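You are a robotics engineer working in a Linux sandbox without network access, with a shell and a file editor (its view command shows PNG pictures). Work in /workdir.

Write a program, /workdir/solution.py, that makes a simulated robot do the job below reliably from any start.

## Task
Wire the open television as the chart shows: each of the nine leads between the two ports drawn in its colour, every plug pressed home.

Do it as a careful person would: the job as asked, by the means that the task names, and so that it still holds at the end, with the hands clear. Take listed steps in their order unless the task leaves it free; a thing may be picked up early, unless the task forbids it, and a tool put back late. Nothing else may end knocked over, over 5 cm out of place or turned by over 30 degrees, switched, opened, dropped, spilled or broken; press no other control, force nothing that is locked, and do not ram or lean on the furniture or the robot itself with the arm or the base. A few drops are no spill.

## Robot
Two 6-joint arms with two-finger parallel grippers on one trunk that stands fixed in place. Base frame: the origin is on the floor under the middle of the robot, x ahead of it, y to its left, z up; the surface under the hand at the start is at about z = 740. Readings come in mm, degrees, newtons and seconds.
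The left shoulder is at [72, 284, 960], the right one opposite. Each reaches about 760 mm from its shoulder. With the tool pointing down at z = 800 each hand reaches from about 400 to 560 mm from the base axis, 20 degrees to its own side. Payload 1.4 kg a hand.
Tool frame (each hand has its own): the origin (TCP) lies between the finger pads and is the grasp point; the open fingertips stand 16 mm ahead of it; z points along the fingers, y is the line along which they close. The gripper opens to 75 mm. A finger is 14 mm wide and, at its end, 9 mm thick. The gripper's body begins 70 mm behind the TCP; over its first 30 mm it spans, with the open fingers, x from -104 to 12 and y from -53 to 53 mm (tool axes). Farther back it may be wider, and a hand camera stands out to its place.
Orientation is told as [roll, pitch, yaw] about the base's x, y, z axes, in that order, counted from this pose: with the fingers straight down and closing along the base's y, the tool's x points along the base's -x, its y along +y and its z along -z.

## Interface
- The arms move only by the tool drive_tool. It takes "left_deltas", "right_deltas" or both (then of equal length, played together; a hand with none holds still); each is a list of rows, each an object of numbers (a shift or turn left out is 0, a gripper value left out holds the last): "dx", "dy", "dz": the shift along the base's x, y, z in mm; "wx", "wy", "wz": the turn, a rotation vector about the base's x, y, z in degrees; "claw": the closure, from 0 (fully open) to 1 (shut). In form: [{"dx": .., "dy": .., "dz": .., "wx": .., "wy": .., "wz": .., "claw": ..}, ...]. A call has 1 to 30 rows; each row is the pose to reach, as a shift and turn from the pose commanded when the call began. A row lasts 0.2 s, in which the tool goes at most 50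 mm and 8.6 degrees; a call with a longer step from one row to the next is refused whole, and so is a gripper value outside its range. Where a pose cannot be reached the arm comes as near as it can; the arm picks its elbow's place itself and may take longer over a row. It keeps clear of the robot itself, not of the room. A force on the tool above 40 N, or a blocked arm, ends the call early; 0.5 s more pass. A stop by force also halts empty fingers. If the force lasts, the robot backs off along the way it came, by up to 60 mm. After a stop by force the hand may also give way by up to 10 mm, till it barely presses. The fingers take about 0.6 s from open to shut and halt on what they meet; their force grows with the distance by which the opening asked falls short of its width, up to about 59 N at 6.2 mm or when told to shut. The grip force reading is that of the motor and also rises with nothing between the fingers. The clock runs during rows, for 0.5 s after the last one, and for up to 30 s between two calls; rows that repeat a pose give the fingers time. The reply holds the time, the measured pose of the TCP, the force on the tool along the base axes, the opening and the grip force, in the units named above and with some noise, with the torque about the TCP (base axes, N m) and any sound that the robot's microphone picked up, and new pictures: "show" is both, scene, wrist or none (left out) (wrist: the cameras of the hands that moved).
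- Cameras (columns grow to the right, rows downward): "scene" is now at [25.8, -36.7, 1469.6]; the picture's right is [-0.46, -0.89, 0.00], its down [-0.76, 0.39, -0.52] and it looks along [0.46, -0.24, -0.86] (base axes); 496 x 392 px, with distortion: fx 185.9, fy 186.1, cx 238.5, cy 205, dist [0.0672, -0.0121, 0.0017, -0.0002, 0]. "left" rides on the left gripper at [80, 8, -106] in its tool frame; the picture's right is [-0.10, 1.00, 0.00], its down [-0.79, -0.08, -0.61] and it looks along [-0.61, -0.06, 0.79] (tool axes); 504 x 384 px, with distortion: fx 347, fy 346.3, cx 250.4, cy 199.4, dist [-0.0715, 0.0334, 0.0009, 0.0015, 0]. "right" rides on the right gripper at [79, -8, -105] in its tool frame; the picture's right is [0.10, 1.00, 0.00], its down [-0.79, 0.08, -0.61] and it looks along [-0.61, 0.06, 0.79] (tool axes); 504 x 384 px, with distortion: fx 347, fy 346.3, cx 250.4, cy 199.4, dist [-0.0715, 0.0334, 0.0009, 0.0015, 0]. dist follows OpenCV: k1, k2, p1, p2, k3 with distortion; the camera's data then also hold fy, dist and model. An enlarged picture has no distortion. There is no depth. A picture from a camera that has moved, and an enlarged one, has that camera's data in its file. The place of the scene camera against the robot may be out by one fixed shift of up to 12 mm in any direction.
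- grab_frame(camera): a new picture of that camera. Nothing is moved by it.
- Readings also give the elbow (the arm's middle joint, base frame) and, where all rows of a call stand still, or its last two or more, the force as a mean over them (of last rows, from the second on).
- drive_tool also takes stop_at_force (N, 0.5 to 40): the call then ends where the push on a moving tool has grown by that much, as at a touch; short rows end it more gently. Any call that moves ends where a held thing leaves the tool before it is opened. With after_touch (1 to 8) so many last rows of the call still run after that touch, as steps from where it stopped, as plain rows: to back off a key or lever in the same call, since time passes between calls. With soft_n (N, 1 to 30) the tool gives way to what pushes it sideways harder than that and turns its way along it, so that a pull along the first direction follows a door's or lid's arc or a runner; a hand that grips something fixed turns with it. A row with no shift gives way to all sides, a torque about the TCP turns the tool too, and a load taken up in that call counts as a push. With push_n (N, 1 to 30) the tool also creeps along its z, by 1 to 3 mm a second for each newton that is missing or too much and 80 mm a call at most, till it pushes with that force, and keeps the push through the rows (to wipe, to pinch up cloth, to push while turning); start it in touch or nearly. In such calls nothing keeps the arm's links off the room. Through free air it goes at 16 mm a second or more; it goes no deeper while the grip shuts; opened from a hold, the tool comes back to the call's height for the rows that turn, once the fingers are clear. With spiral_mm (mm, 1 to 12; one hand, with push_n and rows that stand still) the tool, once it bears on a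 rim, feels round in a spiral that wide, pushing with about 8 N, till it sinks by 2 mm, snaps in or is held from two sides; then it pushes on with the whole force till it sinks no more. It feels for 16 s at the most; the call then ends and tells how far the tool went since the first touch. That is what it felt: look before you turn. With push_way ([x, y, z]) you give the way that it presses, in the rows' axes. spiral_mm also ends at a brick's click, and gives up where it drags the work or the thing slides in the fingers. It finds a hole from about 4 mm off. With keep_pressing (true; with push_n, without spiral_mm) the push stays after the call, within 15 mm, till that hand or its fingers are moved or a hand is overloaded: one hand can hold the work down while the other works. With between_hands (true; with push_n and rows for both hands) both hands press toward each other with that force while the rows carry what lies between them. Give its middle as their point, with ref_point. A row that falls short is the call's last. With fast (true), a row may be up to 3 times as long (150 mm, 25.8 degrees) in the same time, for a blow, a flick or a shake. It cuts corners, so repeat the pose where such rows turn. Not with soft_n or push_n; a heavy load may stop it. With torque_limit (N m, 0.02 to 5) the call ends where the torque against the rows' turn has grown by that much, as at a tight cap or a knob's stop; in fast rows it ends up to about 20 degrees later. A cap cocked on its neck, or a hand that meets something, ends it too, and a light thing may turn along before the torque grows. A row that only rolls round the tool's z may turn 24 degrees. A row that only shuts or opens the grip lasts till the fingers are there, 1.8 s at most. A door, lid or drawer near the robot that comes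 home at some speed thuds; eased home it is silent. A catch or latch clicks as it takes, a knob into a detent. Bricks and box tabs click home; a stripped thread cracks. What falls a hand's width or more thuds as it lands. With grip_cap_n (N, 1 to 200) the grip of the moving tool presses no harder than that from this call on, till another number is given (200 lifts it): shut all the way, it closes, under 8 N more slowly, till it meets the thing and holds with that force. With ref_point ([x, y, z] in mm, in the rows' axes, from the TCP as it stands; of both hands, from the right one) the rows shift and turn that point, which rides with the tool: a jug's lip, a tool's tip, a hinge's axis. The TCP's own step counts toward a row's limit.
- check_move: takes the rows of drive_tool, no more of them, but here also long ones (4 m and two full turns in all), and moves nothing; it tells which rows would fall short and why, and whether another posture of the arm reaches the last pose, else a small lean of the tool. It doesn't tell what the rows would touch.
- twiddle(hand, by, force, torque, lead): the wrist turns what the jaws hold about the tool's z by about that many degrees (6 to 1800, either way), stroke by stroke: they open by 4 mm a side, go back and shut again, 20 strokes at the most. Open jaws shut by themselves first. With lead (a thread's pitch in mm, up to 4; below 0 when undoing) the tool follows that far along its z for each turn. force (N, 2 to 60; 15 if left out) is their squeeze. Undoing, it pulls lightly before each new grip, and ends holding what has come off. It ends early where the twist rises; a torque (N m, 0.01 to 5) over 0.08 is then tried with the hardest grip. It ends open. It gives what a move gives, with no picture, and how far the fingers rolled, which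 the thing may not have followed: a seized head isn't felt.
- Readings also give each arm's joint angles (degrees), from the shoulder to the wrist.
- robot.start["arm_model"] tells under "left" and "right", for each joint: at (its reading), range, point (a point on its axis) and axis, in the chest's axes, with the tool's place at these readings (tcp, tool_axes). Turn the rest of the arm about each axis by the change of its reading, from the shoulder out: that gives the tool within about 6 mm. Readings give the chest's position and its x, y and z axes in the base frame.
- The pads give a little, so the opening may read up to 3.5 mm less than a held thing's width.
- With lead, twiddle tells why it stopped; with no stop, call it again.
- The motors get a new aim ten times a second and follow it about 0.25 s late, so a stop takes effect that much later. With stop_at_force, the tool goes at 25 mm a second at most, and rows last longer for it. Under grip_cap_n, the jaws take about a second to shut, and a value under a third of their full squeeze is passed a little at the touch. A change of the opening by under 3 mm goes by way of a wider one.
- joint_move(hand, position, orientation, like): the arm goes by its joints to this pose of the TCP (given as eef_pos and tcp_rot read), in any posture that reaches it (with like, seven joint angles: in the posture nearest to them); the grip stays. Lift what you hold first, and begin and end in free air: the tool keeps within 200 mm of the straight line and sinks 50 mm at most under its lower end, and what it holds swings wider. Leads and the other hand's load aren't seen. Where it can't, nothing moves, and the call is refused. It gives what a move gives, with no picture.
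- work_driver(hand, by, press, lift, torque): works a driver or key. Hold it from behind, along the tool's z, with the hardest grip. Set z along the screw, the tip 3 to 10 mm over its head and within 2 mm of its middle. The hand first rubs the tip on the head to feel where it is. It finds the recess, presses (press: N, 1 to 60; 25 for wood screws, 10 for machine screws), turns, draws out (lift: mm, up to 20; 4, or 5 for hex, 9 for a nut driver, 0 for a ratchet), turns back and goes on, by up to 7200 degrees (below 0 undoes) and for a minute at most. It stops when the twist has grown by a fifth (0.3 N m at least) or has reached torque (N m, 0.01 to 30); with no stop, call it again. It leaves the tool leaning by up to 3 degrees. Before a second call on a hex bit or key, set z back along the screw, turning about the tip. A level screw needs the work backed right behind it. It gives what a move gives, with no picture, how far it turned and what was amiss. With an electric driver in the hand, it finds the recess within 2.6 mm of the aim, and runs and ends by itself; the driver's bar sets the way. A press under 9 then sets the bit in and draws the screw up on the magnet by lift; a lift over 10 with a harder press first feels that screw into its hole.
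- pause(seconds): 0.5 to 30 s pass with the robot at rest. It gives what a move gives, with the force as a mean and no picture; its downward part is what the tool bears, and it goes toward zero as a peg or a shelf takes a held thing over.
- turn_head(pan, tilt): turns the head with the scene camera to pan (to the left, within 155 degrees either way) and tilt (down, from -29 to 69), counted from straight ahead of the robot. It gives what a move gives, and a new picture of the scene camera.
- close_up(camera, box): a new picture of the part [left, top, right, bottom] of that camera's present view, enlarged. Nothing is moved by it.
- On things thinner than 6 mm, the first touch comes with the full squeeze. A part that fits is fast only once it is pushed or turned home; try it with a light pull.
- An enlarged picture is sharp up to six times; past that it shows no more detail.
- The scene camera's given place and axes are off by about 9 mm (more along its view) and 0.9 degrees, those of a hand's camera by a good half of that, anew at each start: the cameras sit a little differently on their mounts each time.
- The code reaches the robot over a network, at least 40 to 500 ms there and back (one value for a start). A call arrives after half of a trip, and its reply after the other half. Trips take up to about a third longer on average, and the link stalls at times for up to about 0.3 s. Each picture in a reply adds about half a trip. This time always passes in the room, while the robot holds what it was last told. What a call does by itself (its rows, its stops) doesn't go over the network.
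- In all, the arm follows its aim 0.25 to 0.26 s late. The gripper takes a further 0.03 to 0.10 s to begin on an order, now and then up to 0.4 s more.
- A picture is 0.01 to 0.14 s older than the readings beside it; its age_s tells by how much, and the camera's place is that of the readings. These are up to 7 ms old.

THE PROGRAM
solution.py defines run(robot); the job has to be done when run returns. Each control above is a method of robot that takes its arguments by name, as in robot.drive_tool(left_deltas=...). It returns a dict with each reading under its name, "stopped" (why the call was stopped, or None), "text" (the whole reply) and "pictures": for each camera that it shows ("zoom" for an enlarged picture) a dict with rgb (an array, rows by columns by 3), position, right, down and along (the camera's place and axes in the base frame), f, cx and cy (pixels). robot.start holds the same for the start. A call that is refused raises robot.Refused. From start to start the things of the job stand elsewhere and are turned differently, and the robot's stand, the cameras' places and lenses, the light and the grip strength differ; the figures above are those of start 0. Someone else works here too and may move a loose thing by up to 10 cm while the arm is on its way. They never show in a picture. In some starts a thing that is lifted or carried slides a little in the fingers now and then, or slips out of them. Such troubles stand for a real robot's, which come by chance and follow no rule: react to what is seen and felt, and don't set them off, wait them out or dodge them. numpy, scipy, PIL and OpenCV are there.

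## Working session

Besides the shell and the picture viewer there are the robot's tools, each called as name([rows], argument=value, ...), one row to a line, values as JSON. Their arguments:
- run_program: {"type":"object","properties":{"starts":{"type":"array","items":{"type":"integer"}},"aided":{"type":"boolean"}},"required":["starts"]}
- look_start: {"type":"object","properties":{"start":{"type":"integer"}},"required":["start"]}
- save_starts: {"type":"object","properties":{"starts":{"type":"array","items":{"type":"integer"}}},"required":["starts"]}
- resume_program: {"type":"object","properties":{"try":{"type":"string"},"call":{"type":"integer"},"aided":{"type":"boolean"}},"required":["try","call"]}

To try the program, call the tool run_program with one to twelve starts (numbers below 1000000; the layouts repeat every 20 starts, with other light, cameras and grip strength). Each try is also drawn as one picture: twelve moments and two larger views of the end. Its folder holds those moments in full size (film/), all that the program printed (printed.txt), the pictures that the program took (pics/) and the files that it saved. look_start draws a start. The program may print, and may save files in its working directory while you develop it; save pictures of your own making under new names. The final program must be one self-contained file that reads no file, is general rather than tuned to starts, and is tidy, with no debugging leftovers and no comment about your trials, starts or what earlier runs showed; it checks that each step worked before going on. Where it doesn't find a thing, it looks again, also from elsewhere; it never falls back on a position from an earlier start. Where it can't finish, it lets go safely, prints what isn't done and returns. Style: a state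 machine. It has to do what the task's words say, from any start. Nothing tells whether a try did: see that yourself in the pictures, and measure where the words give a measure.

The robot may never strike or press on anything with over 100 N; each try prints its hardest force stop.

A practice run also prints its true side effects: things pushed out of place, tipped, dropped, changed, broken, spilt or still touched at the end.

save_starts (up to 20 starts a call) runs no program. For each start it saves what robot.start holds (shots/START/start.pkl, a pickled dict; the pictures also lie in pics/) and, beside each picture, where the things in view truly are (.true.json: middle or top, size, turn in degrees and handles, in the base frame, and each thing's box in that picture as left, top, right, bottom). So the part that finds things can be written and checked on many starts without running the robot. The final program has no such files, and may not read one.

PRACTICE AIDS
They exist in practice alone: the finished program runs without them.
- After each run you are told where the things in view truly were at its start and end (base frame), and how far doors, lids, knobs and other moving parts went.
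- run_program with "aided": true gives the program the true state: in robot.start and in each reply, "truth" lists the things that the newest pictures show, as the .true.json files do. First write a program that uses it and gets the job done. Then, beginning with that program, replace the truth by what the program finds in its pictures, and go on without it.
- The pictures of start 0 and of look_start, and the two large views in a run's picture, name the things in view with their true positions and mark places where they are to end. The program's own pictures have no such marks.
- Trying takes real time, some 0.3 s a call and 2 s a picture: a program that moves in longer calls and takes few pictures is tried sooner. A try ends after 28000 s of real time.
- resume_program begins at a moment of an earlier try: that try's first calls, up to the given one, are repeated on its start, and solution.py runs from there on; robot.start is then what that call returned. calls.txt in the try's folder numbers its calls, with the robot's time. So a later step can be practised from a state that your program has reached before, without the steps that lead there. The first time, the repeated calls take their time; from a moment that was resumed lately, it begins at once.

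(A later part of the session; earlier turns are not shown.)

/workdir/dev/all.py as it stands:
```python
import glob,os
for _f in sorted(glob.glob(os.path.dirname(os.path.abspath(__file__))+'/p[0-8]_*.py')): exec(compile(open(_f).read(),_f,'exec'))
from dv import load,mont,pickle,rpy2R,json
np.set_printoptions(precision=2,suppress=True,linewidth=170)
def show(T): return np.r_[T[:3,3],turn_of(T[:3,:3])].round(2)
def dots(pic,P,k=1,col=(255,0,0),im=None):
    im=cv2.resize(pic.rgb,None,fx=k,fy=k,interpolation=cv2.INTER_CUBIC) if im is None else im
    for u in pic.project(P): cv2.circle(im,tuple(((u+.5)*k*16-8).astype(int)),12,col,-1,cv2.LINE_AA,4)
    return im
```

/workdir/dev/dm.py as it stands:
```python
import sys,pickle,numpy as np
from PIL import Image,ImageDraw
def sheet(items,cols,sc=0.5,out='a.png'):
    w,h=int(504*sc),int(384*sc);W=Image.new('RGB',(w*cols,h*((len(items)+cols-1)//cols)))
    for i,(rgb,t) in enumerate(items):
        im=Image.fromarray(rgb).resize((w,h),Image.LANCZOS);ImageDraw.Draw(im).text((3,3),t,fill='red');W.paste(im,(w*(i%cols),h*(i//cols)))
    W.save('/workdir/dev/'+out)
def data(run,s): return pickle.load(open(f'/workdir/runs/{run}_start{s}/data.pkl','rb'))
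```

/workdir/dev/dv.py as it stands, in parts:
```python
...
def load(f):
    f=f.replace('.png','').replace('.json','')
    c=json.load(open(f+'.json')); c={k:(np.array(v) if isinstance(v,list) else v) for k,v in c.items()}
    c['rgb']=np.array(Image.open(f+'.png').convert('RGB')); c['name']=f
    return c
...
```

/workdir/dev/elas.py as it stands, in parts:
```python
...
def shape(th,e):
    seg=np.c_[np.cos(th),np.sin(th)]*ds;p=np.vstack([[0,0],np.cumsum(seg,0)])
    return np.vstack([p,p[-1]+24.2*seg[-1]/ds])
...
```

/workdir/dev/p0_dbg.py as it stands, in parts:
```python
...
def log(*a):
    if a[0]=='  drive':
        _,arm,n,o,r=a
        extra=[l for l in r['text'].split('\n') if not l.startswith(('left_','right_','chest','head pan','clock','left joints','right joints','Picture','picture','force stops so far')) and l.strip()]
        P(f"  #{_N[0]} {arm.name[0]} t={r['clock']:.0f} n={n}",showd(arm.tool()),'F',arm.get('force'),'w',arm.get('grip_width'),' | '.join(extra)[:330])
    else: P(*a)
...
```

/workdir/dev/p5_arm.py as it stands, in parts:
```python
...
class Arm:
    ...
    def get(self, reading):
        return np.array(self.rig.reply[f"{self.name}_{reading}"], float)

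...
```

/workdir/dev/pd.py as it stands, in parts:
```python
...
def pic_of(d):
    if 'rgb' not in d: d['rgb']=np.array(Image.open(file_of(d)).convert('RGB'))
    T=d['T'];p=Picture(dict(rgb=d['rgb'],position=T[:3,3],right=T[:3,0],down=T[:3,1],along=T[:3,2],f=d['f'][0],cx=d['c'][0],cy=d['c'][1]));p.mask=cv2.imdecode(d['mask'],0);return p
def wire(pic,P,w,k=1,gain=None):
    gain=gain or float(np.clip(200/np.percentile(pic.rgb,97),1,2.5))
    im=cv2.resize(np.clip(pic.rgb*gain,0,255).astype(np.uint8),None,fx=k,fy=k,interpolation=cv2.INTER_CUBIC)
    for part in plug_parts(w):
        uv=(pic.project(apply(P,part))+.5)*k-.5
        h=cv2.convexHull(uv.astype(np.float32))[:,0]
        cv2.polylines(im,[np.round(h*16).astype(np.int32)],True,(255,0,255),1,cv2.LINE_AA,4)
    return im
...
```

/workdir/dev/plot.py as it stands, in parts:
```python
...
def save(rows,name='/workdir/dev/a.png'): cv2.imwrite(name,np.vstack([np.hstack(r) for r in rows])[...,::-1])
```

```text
start 53: the program ran to its end; ended at 2375 s after 1005 calls; force stops 0; side effects: none; picture: runs/046_start53/film.png
truly, at the start (base frame, mm): yellow lead middle [340.0, -167.0, 746.0]; yellow plug middle [227.0, -167.0, 748.0], turned -90.0 degrees; blue lead middle [340.0, -202.0, 746.0]; blue plug middle [227.0, -202.0, 748.0], turned -90.0 degrees; blue plug middle [453.0, -202.0, 748.0], turned -90.0 degrees; brown lead middle [340.0, -237.0, 746.0]; brown plug middle [227.0, -237.0, 748.0], turned -90.0 degrees; brown plug middle [453.0, -237.0, 748.0], turned -90.0 degrees; green lead middle [340.0, -272.0, 746.0]; green plug middle [227.0, -272.0, 748.0], turned -90.0 degrees; green plug middle [453.0, -272.0, 748.0], turned -90.0 degrees; white lead middle [340.0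, -307.0, 746.0]; white plug middle [227.0, -307.0, 748.0], turned -90.0 degrees; white plug middle [453.0, -307.0, 748.0], turned -90.0 degrees; pink lead middle [340.0, -342.0, 746.0]; pink plug middle [227.0, -342.0, 748.0], turned -90.0 degrees
truly, at the end (base frame, mm): yellow lead middle [339.0, -169.0, 746.0]; yellow plug middle [226.0, -170.0, 748.0], turned -89.0 degrees; yellow plug middle [452.0, -169.0, 748.0], turned -91.0 degrees; blue lead middle [393.0, 108.0, 822.0]; blue plug middle [384.0, 50.0, 793.0], turned -97.0 degrees; blue plug middle [440.0, 112.0, 792.0], turned -98.0 degrees; brown lead middle [298.0, 324.0, 821.0]; brown plug middle [248.0, 298.0, 793.0], turned -97.0 degrees; brown plug middle [317.0, 286.0, 793.0], turned -99.0 degrees; green lead middle [396.0, -242.0, 751.0]; green plug middle [299.0, -270.0, 750.0], turned -64.0 degrees; green plug middle [462.0, -280.0, 754.0], turned -106.0 degrees; white lead middle [346.0, -327.0, 750.0]; white plug middle [235.0, -343.0, 749.0], turned -85.0 degrees; white plug middle [456.0, -310.0, 749.0], turned -94.0 degrees; pink lead middle [432.0, 259.0, 850.0]
Setback with the white lead: its plug isn't where it should be.
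Setback with the white lead: its plug isn't where it should be.
Setback with the white lead: its plug isn't where it should be.
Setback with the white lead: its plug isn't where it should be.
Setback with the white lead: its plug isn't where it should be.
Setback with the white lead: its plug isn't where it should be.
Setback with the blue lead: its plug isn't where it should be.
Setback with the red lead: it isn't to be seen.
Setback with the red lead: it isn't to be seen.
Setback with the red lead: it isn't to be seen.
Setback with the yellow lead: its plug isn't where it was seen.
Setback with the yellow lead: its plug isn't where it was seen.
Setback with the yellow lead: its plug isn't where it was seen.
Setback with the orange lead: it isn't to be seen.
Setback with the orange lead: it isn't to be seen.
Setback with the orange lead: it isn't to be seen.
Setback with the green lead: its plug came out again.
Setback with the green lead: its plug isn't where it should be.
Setback with the green lead: its plug isn't where it should be.
Setback with the green lead: its plug isn't where it should be.
Setback with the green lead: its plug isn't where it should be.
Setback with the green lead: its plug isn't where it should be.
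Setback with the red lead: it isn't to be seen.
Setback with the red lead: it isn't to be seen.
Setback with the red lead: it isn't to be seen.
Setback with the yellow lead: it isn't to be seen.
Setback with the yellow lead: its plug isn't where it was seen.
Setback with the yellow lead: its plug isn't where it was seen.
Setback with the orange lead: it isn't to be seen.
Setback with the orange lead: it isn't to be seen.
Setback with the orange lead: it isn't to be seen.
Not done: the white lead has 0 of its 2 plugs in.
Not done: the red lead has 0 of its 2 plugs in.
Not done: the yellow lead has 0 of its 2 plugs in.
Not done: the orange lead has 0 of its 2 plugs in.
Not done: the green lead has 0 of its 2 plugs in.

start 58: the program ran to its end; ended at 3176 s after 1232 calls; force stops 1, the hardest at 40 N; side effects: sk blower tipped; sk blower was pushed out of place; tw green lead is still touched; picture: runs/046_start58/film.png
truly, at the start (base frame, mm): yellow lead middle [347.0, -130.0, 746.0]; yellow plug middle [234.0, -123.0, 748.0], turned -94.0 degrees; yellow plug middle [460.0, -138.0, 748.0], turned -94.0 degrees; blue lead middle [345.0, -165.0, 746.0]; blue plug middle [232.0, -158.0, 748.0], turned -94.0 degrees; blue plug middle [458.0, -173.0, 748.0], turned -94.0 degrees; brown lead middle [342.0, -200.0, 746.0]; brown plug middle [230.0, -192.0, 748.0], turned -94.0 degrees; brown plug middle [455.0, -208.0, 748.0], turned -94.0 degrees; green lead middle [340.0, -235.0, 746.0]; green plug middle [227.0, -227.0, 748.0], turned -94.0 degrees; green plug middle [453.0, -243.0, 748.0], turned -94.0 degrees; white lead middle [338.0, -270.0, 746.0]; white plug middle [225.0, -262.0, 748.0], turned -94.0 degrees; white plug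 middle [450.0, -278.0, 748.0], turned -94.0 degrees; pink lead middle [335.0, -305.0, 746.0]
truly, at the end (base frame, mm): yellow lead middle [317.0, -90.0, 753.0]; yellow plug middle [222.0, -107.0, 750.0], turned -69.0 degrees; yellow plug middle [368.0, -143.0, 755.0], turned -120.0 degrees; blue lead middle [462.0, 68.0, 811.0]; blue plug middle [410.0, 115.0, 794.0], turned -87.0 degrees; blue plug middle [471.0, 49.0, 782.0], turned 171.0 degrees; brown lead middle [266.0, -174.0, 749.0]; brown plug middle [158.0, -143.0, 748.0], turned -109.0 degrees; brown plug middle [372.0, -203.0, 750.0], turned -114.0 degrees; green lead middle [181.0, 549.0, 1023.0]; green plug middle [177.0, 558.0, 928.0], turned -113.0 degrees; green plug middle [192.0, 496.0, 1028.0], turned 179.0 degrees; white lead middle [252.0, -245.0, 746.0]; white plug middle [140.0, -228.0, 748.0], turned -98.0 degrees; white plug middle [364.0, -261.0, 748.0], turned -98.0 degrees; pink lead middle [416.0, 328.0, 851.0]
pose is now the measured one).
Setback with the blue lead: the fingers missed its tongue.
Setback with the blue lead: its plug isn't where it should be.
Setback with the blue lead: its plug isn't where it should be.
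Setback with the blue lead: the fingers missed its plug.
Setback with the blue lead: its plug isn't where it should be.
Setback with the red lead: the fingers missed its tongue.
Setback with the red lead: it isn't to be seen.
Setback with the red lead: it isn't to be seen.
Setback with the purple lead: its plug isn't where it was seen.
Setback with the yellow lead: its plug came out again.
Setback with the yellow lead: its plug isn't where it should be.
Setback with the yellow lead: its plug isn't where it should be.
Setback with the yellow lead: the left hand doesn't see the set.
Setback with the yellow lead: its plug isn't where it should be.
Setback with the yellow lead: its plug isn't where it should be.
Setback with the orange lead: it isn't to be seen.
Setback with the orange lead: it isn't to be seen.
Setback with the orange lead: it isn't to be seen.
Setback with the green lead: a move was stopped (stopped in row 4 (right hand): the held thing left the tool; the commanded pose is now the measured one).
Setback with the green lead: its plug isn't where it should be.
Setback with the green lead: its plug is out of reach.
Setback with the green lead: a move was stopped (stopped in row 9 (right hand): the held thing left the tool; the commanded pose is now the measured one).
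Setback with the white lead: its plug isn't where it should be.
Setback with the white lead: its plug isn't where it should be.
Setback with the white lead: its plug isn't where it should be.
Setback with the red lead: its plug isn't where it was seen.
Setback with the red lead: it isn't to be seen.
Setback with the red lead: its plug isn't where it was seen.
Setback with the orange lead: it isn't to be seen.
Setback with the orange lead: it isn't to be seen.
Setback with the orange lead: it isn't to be seen.
Setback with the green lead: the fingers missed its tongue.
Setback with the green lead: the fingers missed its tongue.
Not done: the brown lead has 0 of its 2 plugs in.
Not done: the white lead has 0 of its 2 plugs in.
Not done: the blue lead has 1 of its 2 plugs in.
Not done: the red lead has 0 of its 2 plugs in.
Not done: the yellow lead has 0 of its 2 plugs in.
Not done: the orange lead has 0 of its 2 plugs in.
Not done: the green lead has 0 of its 2 plugs in.

start 59: the program ran to its end; ended at 448 s after 259 calls; force stops 0; side effects: tw brown b is still touched; picture: runs/046_start59/film.png
truly, at the start (base frame, mm): yellow lead middle [338.0, -115.0, 746.0]; yellow plug middle [225.0, -115.0, 748.0], turned -90.0 degrees; yellow plug middle [451.0, -115.0, 748.0], turned -90.0 degrees; blue lead middle [338.0, -150.0, 746.0]; blue plug middle [225.0, -150.0, 748.0], turned -90.0 degrees; blue plug middle [451.0, -150.0, 748.0], turned -90.0 degrees; brown lead middle [338.0, -185.0, 746.0]; brown plug middle [225.0, -185.0, 748.0], turned -90.0 degrees; brown plug middle [451.0, -185.0, 748.0], turned -90.0 degrees; green lead middle [338.0, -220.0, 746.0]; green plug middle [225.0, -220.0, 748.0], turned -90.0 degrees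; green plug middle [451.0, -220.0, 748.0], turned -90.0 degrees; white lead middle [338.0, -255.0, 746.0]; white plug middle [225.0, -255.0, 748.0], turned -90.0 degrees; white plug middle [451.0, -255.0, 748.0], turned -90.0 degrees; pink lead middle [338.0, -290.0, 746.0]
truly, at the end (base frame, mm): yellow lead middle [339.0, -117.0, 746.0]; yellow plug middle [226.0, -116.0, 748.0], turned -91.0 degrees; blue plug middle [225.0, -151.0, 748.0], turned -91.0 degrees; brown lead middle [290.0, 308.0, 842.0]; brown plug middle [242.0, 346.0, 787.0], turned -176.0 degrees; brown plug middle [264.0, 257.0, 870.0], turned -135.0 degrees; green lead middle [338.0, -222.0, 746.0]; green plug middle [451.0, -221.0, 748.0], turned -89.0 degrees; white lead middle [338.0, -257.0, 746.0]; white plug middle [451.0, -256.0, 748.0], turned -89.0 degrees; pink lead middle [430.0, 332.0, 832.0]; pink plug middle [390.0, 332.0, 793.0], turned -88.0 degrees; pink plug middle [440.0, 294.0, 792.0], turned -88.0 degrees; purple lead middle [337.0, -326.0, 746.0]; purple plug middle [450.0, -326.0, 748.0], turned -89.0 degrees; red lead middle [337.0, -361.0, 746.0]
Setback with the pink lead: its plug is out of reach.
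Setback with the brown lead: its plug isn't where it should be.
Setback with the brown lead: its plug isn't where it should be.
Setback with the brown lead: its plug didn't go in.
Setback with the brown lead: a pose was out of reach.
Setback with the brown lead: a pose was out of reach.
Setback with the brown lead: a pose was out of reach.
Setback with the brown lead: a pose was out of reach.
Setback with the brown lead: a pose was out of reach.
Setback with the brown lead: a pose was out of reach.
Stopping: a pose was out of reach.
Not done: the brown lead has 0 of its 2 plugs in.
Not done: the white lead has 0 of its 2 plugs in.
Not done: the blue lead has 0 of its 2 plugs in.
Not done: the red lead has 0 of its 2 plugs in.
Not done: the purple lead has 0 of its 2 plugs in.
Not done: the yellow lead has 0 of its 2 plugs in.
Not done: the orange lead has 0 of its 2 plugs in.
Not done: the green lead has 0 of its 2 plugs in.
```

```bash
cd /workdir/dev; sed -i 's/^        print(f"Setback with.*$//' p7_job.py; python - <<'E'
import re,glob
for s in (40,42,43,44,45,47,49,51,52,53,58,59):
    o=[];cur=None
    for l in open(f'/workdir/runs/046_start{s}/log.txt'):
        if l.startswith('STATE'):
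            _,st,col,t=l.split()
            if col!=cur and st in('find','unplug'): o.append('\n   '+col[:3]+':');cur=col
            if st not in('choose','recover','find'): o.append({'pick':'p','stand':'s','take':'t','carry':'c','insert':'i','hand_over':'h','resume':'r','give':'G','unplug':'U','give_up':'X'}.get(st,''))
        elif l.startswith('SEATED'): o.append('+')
        elif l.startswith('   MISS'): o.append('m')
        elif l.startswith('SETBACK'):
            k=[v for kk,v in {'came out':'POP','should be':'?','was seen':'?','out of reach':'R','missed':'x','left the tool':'DROP','force':'F','blocked':'B','go in':'N','badly':'bad','see':'blind'}.items() if kk in l]
            o.append('('+(k[0] if k else '')+')')
    print(s,''.join(o).replace('\n   ',' ')[:420])
E
```

```text
40  pin:pstci+(POP)rst(?)rst(?)rst(?)rst(?)rst(?)X bro:pstci+(POP)rst(?)rst(?)rst(?)rst(?)rst(?)X whi:p(?)p(?)p(?) blu:pstci+himmm+ red:p(x)p(?)p(x) pur:pstci+h(R)rh(?)rh(?)rh(?)rh(?)rh(?)X yel:pst(blind)rst(blind)rst(blind)rst(blind)rst(blind)rst(blind)X(R)X(R)X(R)X(R)
42  pin:pstci+himmm(B)Grhim+ bro:pstci+hi+ whi:p(?)pstcimmmmmmm(N)rst(?)rst(?)rst(?)rst(?)X blu:pstci+hi+ red:p(x)pstci+(POP)rst(?)rst(?)rst(?)rst(?)X pur:pstci(DROP)G(?)G(?)G(?)G(?)G(?)X yel:pst(?)rst(?)rst(?)rstc(F)r(DROP)(R)X ora:p(x)p(?)p(?) gre:pstci(DROP)G(?)G(?)G(?)G(?)G(?)X ora:pst(?)rst(?)rst(?)X
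43  pin:pst(?)rstcim+h(?)rh(?)rhimmmmmmm(N)G(R)G(?)X bro:pstcimm(N)rst(?)rst(?)rst(?)rst(?)rst(?)X whi:pst(?)rstci+hi+ blu:p(?)p(x)p(?) red:p(B)p(x)pstcim+hi(R)G(R)Grh(?)rhi+ pur:pstci+hi+ yel:p(?)p(R)p(x) ora:pstcimmm+hi+(R)(R)(R)(R)(R)(R)(R)(R)(R)(R)
44  pin:pstci+hi+ bro:pst(?)rstci+hi+ whi:pstci+hi+ blu:pstci+hi+ red:p(B)pstci+hi+ pur:pstci+himmm+ yel:pstci+(POP)rst(?)rst(?)rst(?)rst(?)rst(?)X ora:pstci+h(R)G(x)G(DROP)G(x)Grhim+(R)(R)(R)(R)(R)(R)
45  pin:p(?)p(F)p(?) bro:pstci+(POP)rs(F)rst(R)rst(?)rst(?)rst(?)X(R)X whi:p(?)p(R)p(?) blu:pstci+h(?)rh(?)rh(?)rh(?)rh(?)rh(R)X red:pstci+(POP)rst(?)rst(?)rst(?)rst(?)rst(?)X pur:p(?)p(?)p(?) yel:p(?)p(?)p(?) ora:p(x)pstcimmmmmmm(N)rst(?)rst(?)rst(?)rst(?)X gre:p(?)p(?)p(?) pin:p(?)pstci+hi+ whi:p(?)p(?)p(?)X pur:pstci+hi+ yel:pst(x)rstci(DROP)G(?)X gre:pst(?)rst(?)rst(?)X
47  pin:pstci+(POP)rst(?)rst(?)rst(?)rst(?)rst(?)X bro:pst(?)rstci+hi+ whi:p(?)p(?)p(?) blu:pstci+him+ red:p(x)p(?)pstcimm+(POP)rst(?)rst(?)rst(?)X pur:pstci+hi+ yel:pstcimm+(POP)rst(?)rst(?)rst(?)rst(?)rst(?)X(R)X(R)X(R)X(R)
49  pin:pstci(R)rst(?)rst(?)rst(?)rst(?)rst(?)X bro:pstc(bad)rstc(bad)rstc(bad)rstc(bad)rstc(bad)rstc(bad)X whi:p(R)p(R)p(R) blu:pstcim+him+ red:p(x)p(?)p(x) pur:pstci+h(?)rhim+ yel:pstci+(POP)rst(?)rst(?)rst(?)rst(?)rst(?)X(R)X(R)X(R)X(R)
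51  pin:pstci+him+ bro:pst(?)rstcim+hi+ whi:pst(?)rst(?)rstcim+hi+ blu:pstci+hi+ red:pstci+h(F)rhimmm+ pur:pstcim+h(?)rh(?)rh(R)rh(?)rh(?)rh(R)X yel:pst(R)(B)rst(R)(B)rst(R)(B)X(R)X(R)X(R)X(R)
52  pin:pstci+hi+ bro:pstci+him+ whi:pst(?)rst(?)rst(?)rst(?)rst(?)rst(?)X blu:pstcim+him+ red:pstcim+hi+ pur:pstcim+hi+ yel:pstci+hi+ ora:pstci+hi+ gre:pstcim+him+
53  pin:pstci+him+ bro:pstci+him+ whi:pst(?)rst(?)rst(?)rst(?)rst(?)rst(?)X blu:pst(?)rstcim+hi+ red:(blind)(blind)(blind) pur:pstci+hi+ yel:p(?)p(?)p(?) ora:(blind)(blind)(blind) gre:pstci+(POP)rst(?)rst(?)rst(?)rst(?)rst(?)X red:(blind)(blind)(blind)X yel:(blind)p(?)p(?)X ora:(blind)(blind)(blind)X
58  pin:pstci+hi+ bro:pstc(bad)rstc(bad)rst(?)rst(?)rst(?)rstc(bad)X whi:p(R)p(?)p(?) blu:pstcim+hi(F)G(x)G(?)Grh(?)rh(x)rh(?)X red:p(x)(blind)(blind) pur:p(?)pstci+hi+ yel:pstci+(POP)rst(?)rst(?)rst(blind)rst(?)rst(?)X ora:(blind)(blind)(blind) gre:pstci(DROP)G(?)G(R)Gr(DROP) whi:pst(?)rst(?)rst(?)X red:p(?)(blind)p(?)X ora:(blind)(blind)(blind)X gre:p(x)p(x)X
59  pin:pstcim+h(R)rhi+ bro:pst(?)rst(?)rstcim(N)r(R)(R)(R)(R)(R)(R)(R)
```

```bash
cd /workdir/runs; n=$(grep -n "SETBACK" 046_start40/log.txt | head -1 | cut -d: -f1); sed -n "$((n-36)),$((n+34))p" 046_start40/log.txt | grep -v "^sight" | tr -s ' ' | cut -c1-190
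```

```text
 #43 l t=94 n=3 [ 62.4 -58. 37. -7.3 -10.1 -84.1] F [-0.7 1.1 -1.5] w 9.7 
 #43 r t=94 n=3 [ 67.7 -235.8 116.9 19.1 19.3 -88.9] F [-0.2 -0.8 -2. ] w 6.6 
 held 44 a 14.75 grip [ 0.1 0.2 12.3] moved [-0. 0.3 -0. ] sh 0.58 tilt 3.78 true None
meeting [-60. -45. 0. -15. 125. 80.] 6.29
 #45 l t=102 n=30 [157.3 254.4 106.7 -1.3 -13.2 -7.1] F [-3.9 -1.6 -1.5] w 9.7 
 #45 r t=102 n=30 [234.4 148.1 143. 40.2 35.9 -62.2] F [-8.3 -2.4 1.1] w 6.6 
 #46 l t=104 n=5 [156.8 276.8 53.8 -1.2 -13.5 -1.7] F [-0.8 -2.9 1.2] w 9.7 
 #46 r t=104 n=5 [230.5 174. 101.1 41.9 37.2 -60. ] F [5.7 4.8 0.7] w 6.6 
STATE insert pink 104.3
 #48 l t=108 n=11 [158. 276.7 46. -1.4 -13.7 -1.4] F [-0.5 -2.1 -0.2] w 9.7 
 #50 l t=111 n=12 [159. 274.3 38.8 -1.7 -14. -1.5] F [-1.5 -4.1 0.4] w 9.7 
 held 52 a 15.84 grip [ 0. 0.1 12.5] moved [ 0.2 -0.2 0.2] sh 0.8 tilt 2.93 true None
 #53 l t=115 n=11 [162.1 281. 33.5 -0.6 -15.6 -0.6] F [-1.4 -4.6 0.5] w 9.7 
 #54 l t=118 n=11 [161.7 281.9 34.1 -0.2 -15.5 -0.3] F [-2.8 -6. 0.3] w 9.7 
 held 55 a 15.76 grip [-0. 0.1 12.5] moved [-0.1 -0. -0.1] sh 0.58 tilt 0.34 true None
 slot 55 [0.3 0.6 0.2] sh 0.88
 #56 l t=122 n=12 [163.3 281.4 29.7 -0.3 -15.8 0. ] F [-3.3 -6.1 1.7] w 9.7 
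 land [ 0.7 -2.6 0.7]
 #57 l t=123 n=1 [161.9 282.2 30.1 -0.2 -15.5 0. ] F [-1.5 -5.7 0.5] w 9.7 
 #58 l t=126 n=12 [162.7 282.2 29.8 -0.5 -16. -0. ] F [-3.5 -6.2 -0.2] w 9.7 
 land [ 0.3 -2. 0.8]
 #59 l t=127 n=1 [161.9 282.4 31.1 -0.4 -15.5 0. ] F [-3.2 -5.7 -0.6] w 9.7 
 #60 l t=130 n=12 [162.5 282.9 29.1 -0.3 -15.7 -0.1] F [-3.5 -5.4 1.1] w 9.7 
 land [-0.1 -1.1 0.1]
 #61 l t=132 n=4 [161.7 283.3 28.1 -0.1 -15.7 -0.1] F [-1.8 -5.5 3.6] w 9.7 
 press 3 -1.9 0
 #62 l t=134 n=7 [160.9 283.7 20.3 -0. -15.3 -0.2] F [-2.3 -4.4 11.7] w 9.7 heard: snap
 press 14.0 -9.73 1
SEATED pink 14
 #63 l t=136 n=6 [162.3 284. 22.1 -0.2 -15.5 -0.4] F [-2.1 -6.1 2. ] w 9.7 
 #64 l t=137 n=1 [163. 289.2 22. 0.5 -15.7 0.4] F [ 0.2 -4.6 0.2] w 27.1 
 #65 l t=138 n=2 [150.1 293.2 37.4 1.4 -13.9 0.6] F [-4.3 -4.1 -2.8] w 27.1 
 seated 66 [166. 284. -7.5] tilt 0.0 hd 0.0 moved None sh 0 true None
 #67 l t=140 n=4 [144.7 298.1 96.1 2.2 -12.7 1.3] F [ 0.1 -1.3 -1. ] w 26.4 heard: pop
SETBACK insert its plug came out again
STATE recover pink 139.9
 #69 l t=141 n=1 [157. 308.4 99.1 3.9 -15.6 3.8] F [-0.7 0.5 -3. ] w 26.4 
 #70 l t=142 n=2 [158.2 326. 121.4 7.2 -17.5 7.6] F [ 0. 0.9 -1.8] w 26.4 
 #71 l t=144 n=7 [159.9 327.1 239.7 7.2 -17.5 7.9] F [-2. -0.2 -1.1] w 26.4 
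STATE resume pink 144.3
 #72 l t=146 n=5 [ 53.5 272.8 225. 2.8 -7.3 4.2] F [4.2 0.3 2.3] w 26.4 
 #73 r t=149 n=11 [231.3 170.2 284.3 58.9 33.9 -51.3] F [-2.3 -0.7 -0.5] w 6.6 
STATE stand pink 149.0
 #74 r t=154 n=19 [ 71.6 -149.2 246.2 16.2 15.3 -89.1] F [1.6 0.5 1.4] w 6.6 
 held 76 a -96.93 grip [18.1 0.6 12.4] moved [-0.6 -0. -0.5] sh 0.92 tilt 77.03 true None
 #77 r t=158 n=12 [ 68.9 -152.7 209.7 17.2 17. -88.1] F [-0.7 -0.4 -0.4] w 6.6 
 #78 r t=162 n=17 [ 70.8 -236.3 89.1 21.3 20.3 -87.5] F [ 1.7 -0.4 0.4] w 6.6 
 truth standing []
STATE take pink 162.3
angle 15
 #79 l t=166 n=16 [ 74. -40.2 155. -18.5 -23.8 -83. ] F [-4.8 4.2 -2.5] w 49.6 
 #81 l t=168 n=4 [ 74.3 -20.1 67.4 -18.6 -24.1 -83.3] F [ 1. -2.6 1.9] w 49.6 
 #83 l t=172 n=11 [ 73.8 -20.2 57.1 -18.7 -23.6 -83.2] F [ 0.2 -0.7 0. ] w 34.6 
 #84 l t=175 n=12 [ 65.1 -41.6 57.3 -19.8 -19.6 -88.4] F [ 1.1 -2.1 0.4] w 34.6 
 close 85 [ 61.3 -88.6 -17.7] tilt 30.35 hd -123.36 moved [-16.4 -2.7 2.6 12.4 -19.2 26.5] sh 0.32 true None
SETBACK take its plug isn't where it should be
STATE recover pink 174.9
 #87 l t=178 n=1 [ 64.4 -42.2 57. -19.8 -19.6 -88.5] F [-0.2 0.5 0.5] w 26.8 
 #88 l t=179 n=2 [ 63.2 -32. 77. -19.5 -19.2 -88.5] F [-0.8 0.1 -0.8] w 26.8 
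 #89 l t=182 n=7 [ 64.7 -31.8 195.6 -19.5 -19.1 -88.5] F [-0.2 0.1 -0.4] w 26.8 
STATE resume pink 181.5
 #90 l t=185 n=14 [ 40.1 246.4 221.6 -1.4 -4.8 -0.6] F [ 3.5 -1. 1.7] w 26.8 
 #91 r t=188 n=11 [ 71.5 -236.6 288. 37.5 8. -81.9] F [-1.1 0.8 -2.9] w 6.6 
STATE stand pink 188.0
 #92 r t=190 n=4 [ 70.9 -152.7 246. 17.9 16.8 -88.1] F [-2.4 0.5 -1.7] w 6.6 
```

```bash
cd /workdir/dev; ls ../runs/046_start40/pics | grep png | sed -n '18,50p' | tr '\n' ' '; python - <<'E'
import glob
from PIL import Image,ImageDraw
fs=sorted(glob.glob('/workdir/runs/046_start40/pics/*.png'))[26:42]
W=Image.new('RGB',(400*4,305*4))
for i,f in enumerate(fs):
    im=Image.open(f).convert('RGB').resize((400,305),Image.LANCZOS);ImageDraw.Draw(im).text((3,3),f.split('/')[-1][:-4],fill='red');W.paste(im,(400*(i%4),305*(i//4)))
W.save('a.png')
E
```

```text
039_left.png 042_zoom.png 045_zoom.png 049_zoom.png 051_zoom.png 054_zoom.png 056_zoom.png 060_zoom.png 062_left.png 065_left.png 066_zoom.png 070_zoom.png 083_zoom.png 085_zoom.png 094_right.png 095_zoom.png 100_left.png 103_left.png 106_zoom.png 107_zoom.png 116_right.png 117_zoom.png 122_left.png 124_left.png 128_zoom.png 129_zoom.png 137_right.png 138_zoom.png 143_left.png 145_left.png 147_zoom.png 148_zoom.png 156_right.png 
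```

View /workdir/dev/a.png

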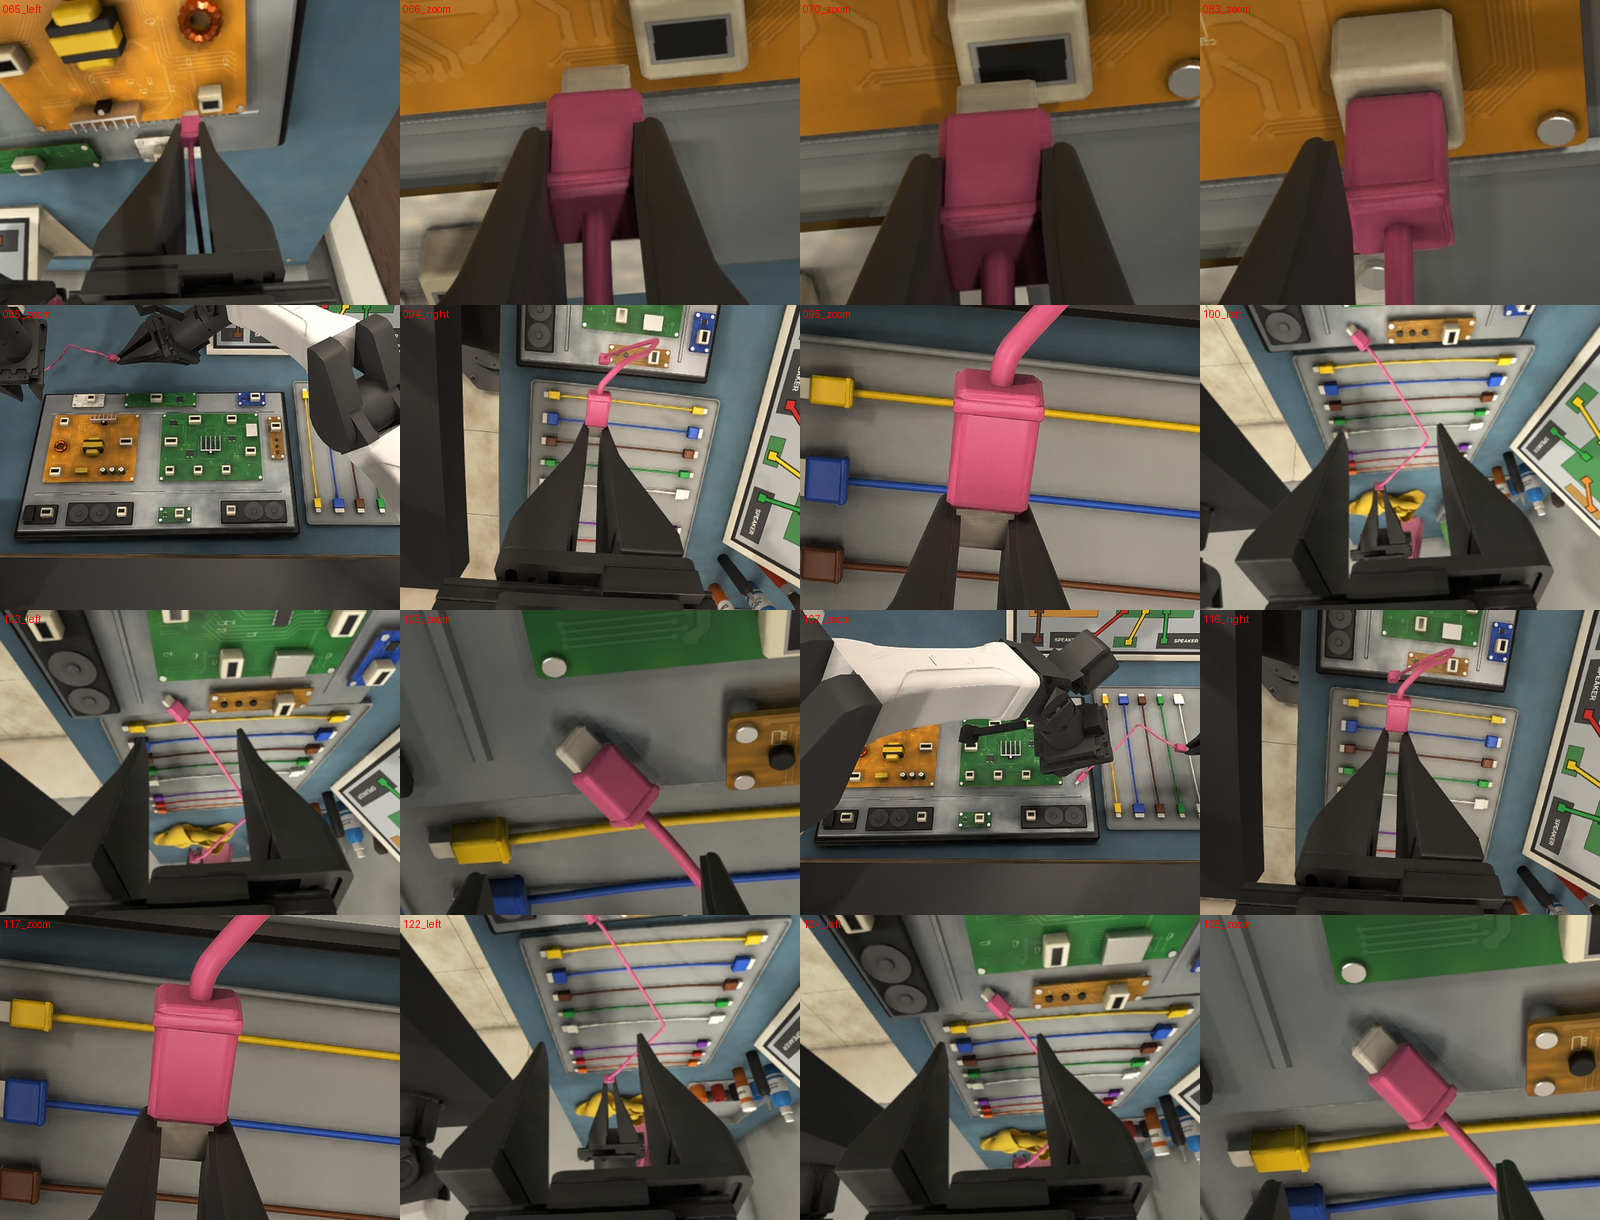

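```bash
cd /workdir/dev; sed -n '58,68p' ../runs/046_start40/calls.txt | cut -c1-100; cat > x1.py <<'E'
import numpy as np
def run(robot):
    def zoom(cam,P,half):
        d=robot.grab_frame(camera=cam)['pictures'][cam]
        q=(np.array(P)-d['position'])@np.c_[d['right'],d['down'],d['along']];u=q[:2]/q[2]*d['f']+[d['cx'],d['cy']]
        h=half/q[2]*d['f'];H,W=d['rgb'].shape[:2];u=np.clip(u,[h*1.3,h],[W-h*1.3,H-h])
        robot.close_up(camera=cam,box=[int(u[0]-h*1.3),int(u[1]-h),int(u[0]+h*1.3),int(u[1]+h)])
    def both(r):
        P=np.array(r['left_eef_pos'])+[10,0,40];print(r['left_eef_pos'],r['left_force'],[l for l in r['text'].split('\n') if 'heard' in l])
        zoom('right',P,70);zoom('scene',P+[20,-40,0],110)
    both(robot.start)
    both(robot.drive_tool(left_deltas=[dict(claw=0.65)]))
    both(robot.drive_tool(left_deltas=[dict(dx=-3,dz=12),dict(dx=-7,dz=24)]))
E
cp x1.py ../solution.py
```

```text
58 125.9 s drive_tool
59 126.9 s drive_tool
60 130.1 s drive_tool
61 131.6 s drive_tool
62 133.8 s drive_tool
63 135.8 s drive_tool
64 136.9 s drive_tool
65 138.1 s drive_tool
66 138.3 s close_up
67 139.9 s drive_tool
68 140.1 s close_up
```

resume_program(try="046_start40", call=63)

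```text
start 40: the program ran to its end; ended at 140 s after 14 calls; force stops 0; side effects: tw pink b is still touched; picture: runs/047_start40/film.png
truly, at the start (base frame, mm): yellow lead middle [388.0, -165.0, 746.0]; yellow plug middle [275.0, -165.0, 748.0], turned -90.0 degrees; yellow plug middle [501.0, -165.0, 748.0], turned -90.0 degrees; blue lead middle [388.0, -200.0, 746.0]; blue plug middle [275.0, -200.0, 748.0], turned -90.0 degrees; blue plug middle [501.0, -200.0, 748.0], turned -90.0 degrees; brown lead middle [388.0, -235.0, 746.0]; brown plug middle [275.0, -235.0, 748.0], turned -90.0 degrees; brown plug middle [501.0, -235.0, 748.0], turned -90.0 degrees; green lead middle [388.0, -270.0, 746.0]; green plug middle [275.0, -270.0, 748.0], turned -90.0 degrees; green plug middle [501.0, -270.0, 748.0], turned -90.0 degrees; white lead middle [388.0, -305.0, 746.0]; white plug middle [275.0, -305.0, 748.0], turned -90.0 degrees; white plug middle [501.0, -305.0, 748.0], turned -90.0 degrees; pink lead middle [388.0, -340.0, 746.0]
truly, at the end (base frame, mm): yellow lead middle [388.0, -165.0, 746.0]; yellow plug middle [275.0, -165.0, 748.0], turned -90.0 degrees; yellow plug middle [501.0, -165.0, 748.0], turned -90.0 degrees; blue lead middle [388.0, -200.0, 746.0]; blue plug middle [275.0, -200.0, 748.0], turned -90.0 degrees; brown lead middle [388.0, -235.0, 746.0]; brown plug middle [275.0, -235.0, 748.0], turned -90.0 degrees; green lead middle [388.0, -270.0, 746.0]; green plug middle [275.0, -270.0, 748.0], turned -90.0 degrees; white lead middle [388.0, -305.0, 746.0]; white plug middle [275.0, -305.0, 748.0], turned -90.0 degrees; pink lead middle [506.0, 236.0, 843.0]; pink plug middle [543.0, 274.0, 752.0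], turned 174.0 degrees; pink plug middle [475.0, 165.0, 880.0], turned -161.0 degrees; purple lead middle [388.0, -375.0, 746.0]; purple plug middle [501.0, -375.0, 748.0], turned -90.0 degrees
[413.7, 264.0, 819.2] [-2.7, -6.9, 6.4] []
[415.4, 273.4, 812.8] [-3.0, -3.7, 1.8] []
[412.0, 284.4, 832.1] [1.3, 0.5, -1.0] []
```

```bash
cd /workdir/dev; cat > g.py <<'E'
import glob,sys
from PIL import Image,ImageDraw
import numpy as np
def grid(fs,cols,sc,gam=1.0):
    w,h=int(504*sc),int(384*sc);W=Image.new('RGB',(w*cols,h*((len(fs)+cols-1)//cols)))
    for i,f in enumerate(fs):
        im=Image.open(f).convert('RGB');im=Image.fromarray(np.uint8(255*(np.array(im)/255)**gam)).resize((w,h),Image.LANCZOS);ImageDraw.Draw(im).text((3,3),f.split('/')[-3][4:]+' '+f.split('/')[-1][:-4],fill='red');W.paste(im,(w*(i%cols),h*(i//cols)))
    W.save('/workdir/dev/a.png')
if __name__=='__main__':
    cols,sc,gam=int(sys.argv[1]),float(sys.argv[2]),float(sys.argv[3]);fs=[]
    for a in sys.argv[4:]: fs+=sorted(glob.glob('/workdir/runs/'+a))
    print(len(fs));grid(fs[:30],cols,sc,gam)
E
python g.py 2 1.1 0.6 '047_start40/pics/*zoom.png'
```

```text
6
```

View /workdir/dev/a.png

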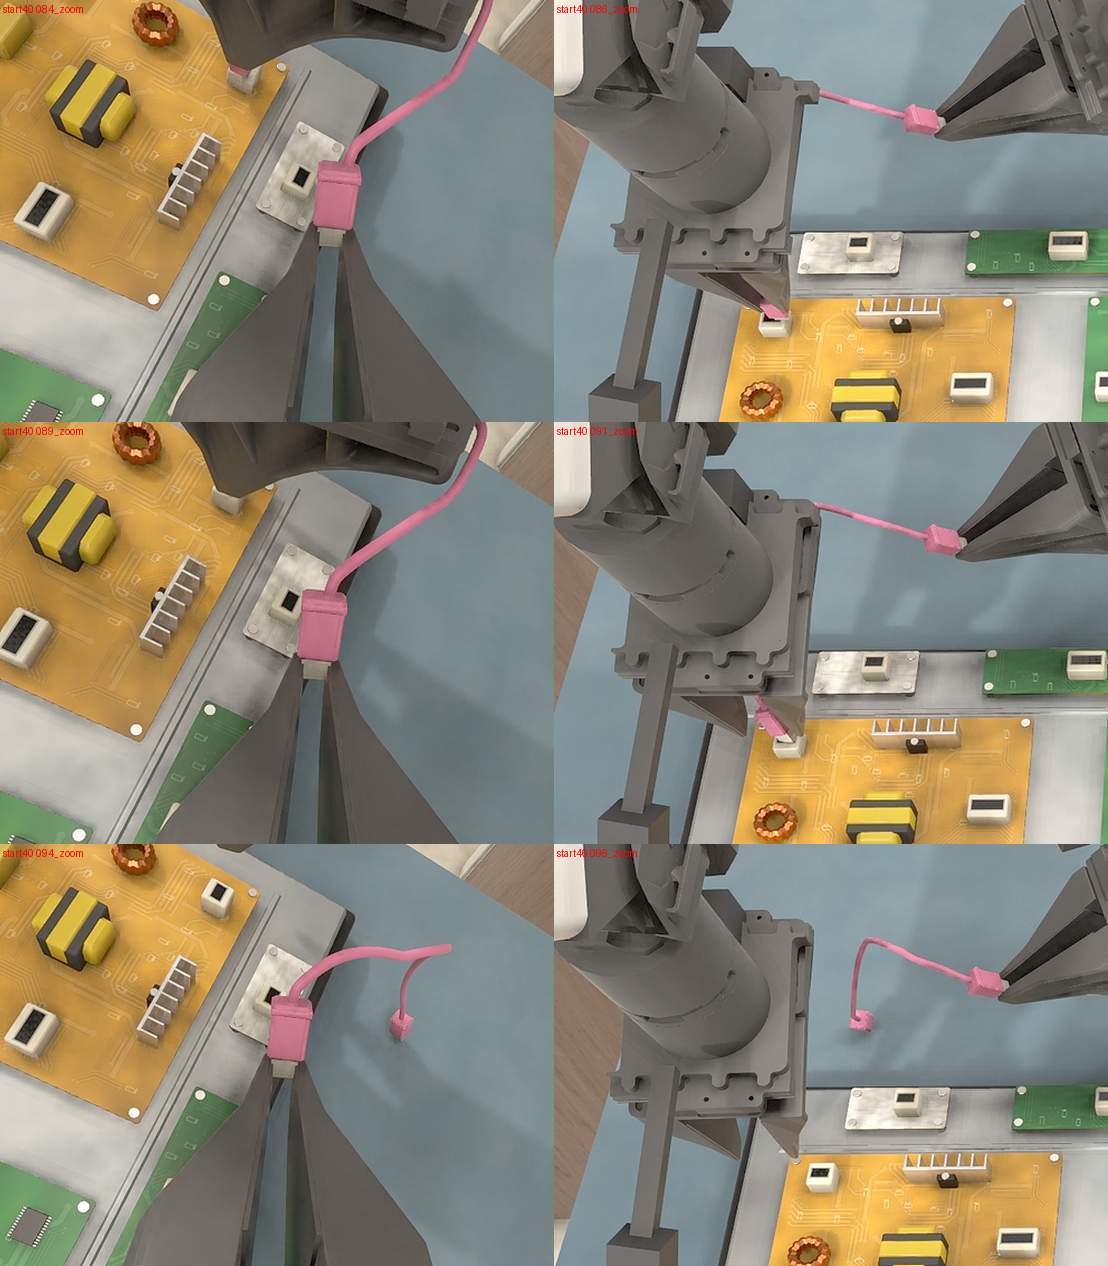

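```bash
cd /workdir/dev; cat > ff.py <<'E'
import sys,re
from pd import *
# ff.py run state maxper : first failures in a state, on leads with no earlier setback
run,state=sys.argv[1],sys.argv[2];it=[]
for d in sorted(glob.glob(f'/workdir/runs/{run}_start*')):
    s=d.split('start')[-1];bad=set();last=None
    for l in open(d+'/log.txt'):
        if l.startswith('STATE'): _,st,col,t=l.split()
        m=re.match(r'  (close|lying) (\d+)',l)
        if m: last=int(m[2]),m[1],l
        if l.startswith('SETBACK'):
            if st==state and col not in bad and last and ('where' in l or 'missed' in l or 'its plug is out' in l):
                r=pickle.load(open(d+f'/k{last[0]:04d}{last[1]}.pkl','rb'));r['dir']=d;p=pic_of(r);im=wire(p,r['P'],r['w'])
                it.append((im,f"{s} {r['n']} {col} {r['share']:.2f} {l.split()[-1]} prev{len(bad)}"))
            bad.add(col)
print(len(it));sheet(it[:int(sys.argv[3])],4,0.75)
E
python ff.py 046 take 16
```

```text
11
```

View /workdir/dev/a.png

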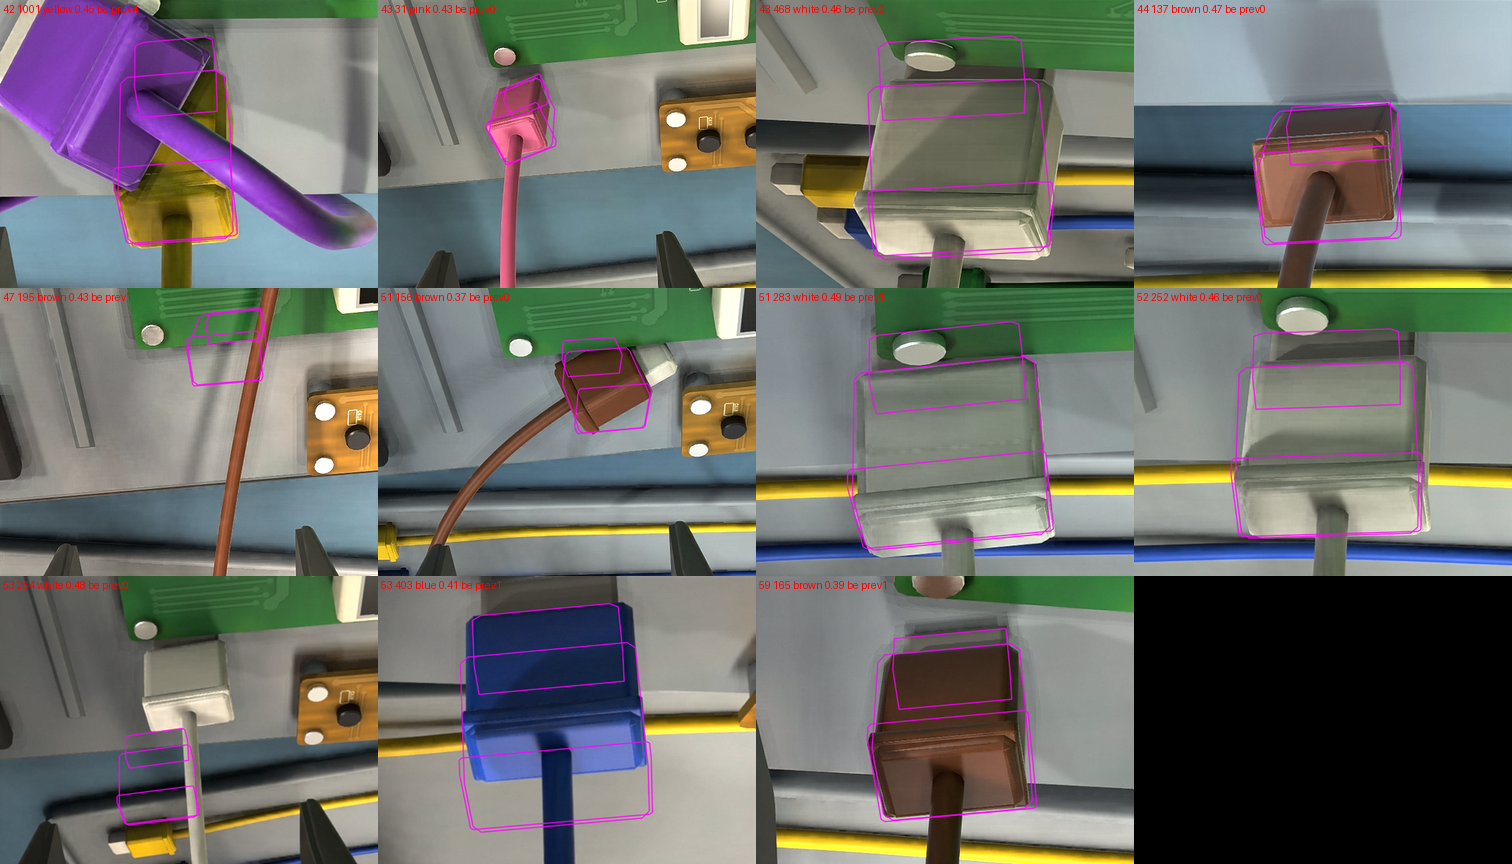

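```bash
cd /workdir/dev; python ff.py 046 hand_over 8; cp a.png b.png; python ff.py 046 pick 8; python - <<'E'
from PIL import Image
a,b=Image.open('b.png'),Image.open('a.png');W=Image.new('RGB',(a.width,a.height+b.height));W.paste(a,(0,0));W.paste(b,(0,a.height));W.save('a.png')
E
cd ../runs; for s in 40 43 44 45 47 49 58; do echo -n "$s: "; grep -E "^STATE|thud" 046_start$s/log.txt | grep -B1 thud | tr -s ' ' | cut -c1-60 | head -4 | tr '\n' ';'; echo; done
```

```text
5
19
40: 
43: 
44: 
45: STATE stand brown 236.7; #123 r t=240 n=17 [122.8 17.2 287.8 44. 17.6 -69.8] F [-3.9;--;STATE choose brown 395.0;
47: 
49: 
58: STATE pick white 2488.6; #1038 r t=2536 n=15 [ -47. -461.1 235.5 -4.9 -8.5 -9.3] F [;--;STATE choose white 2681.0;
```

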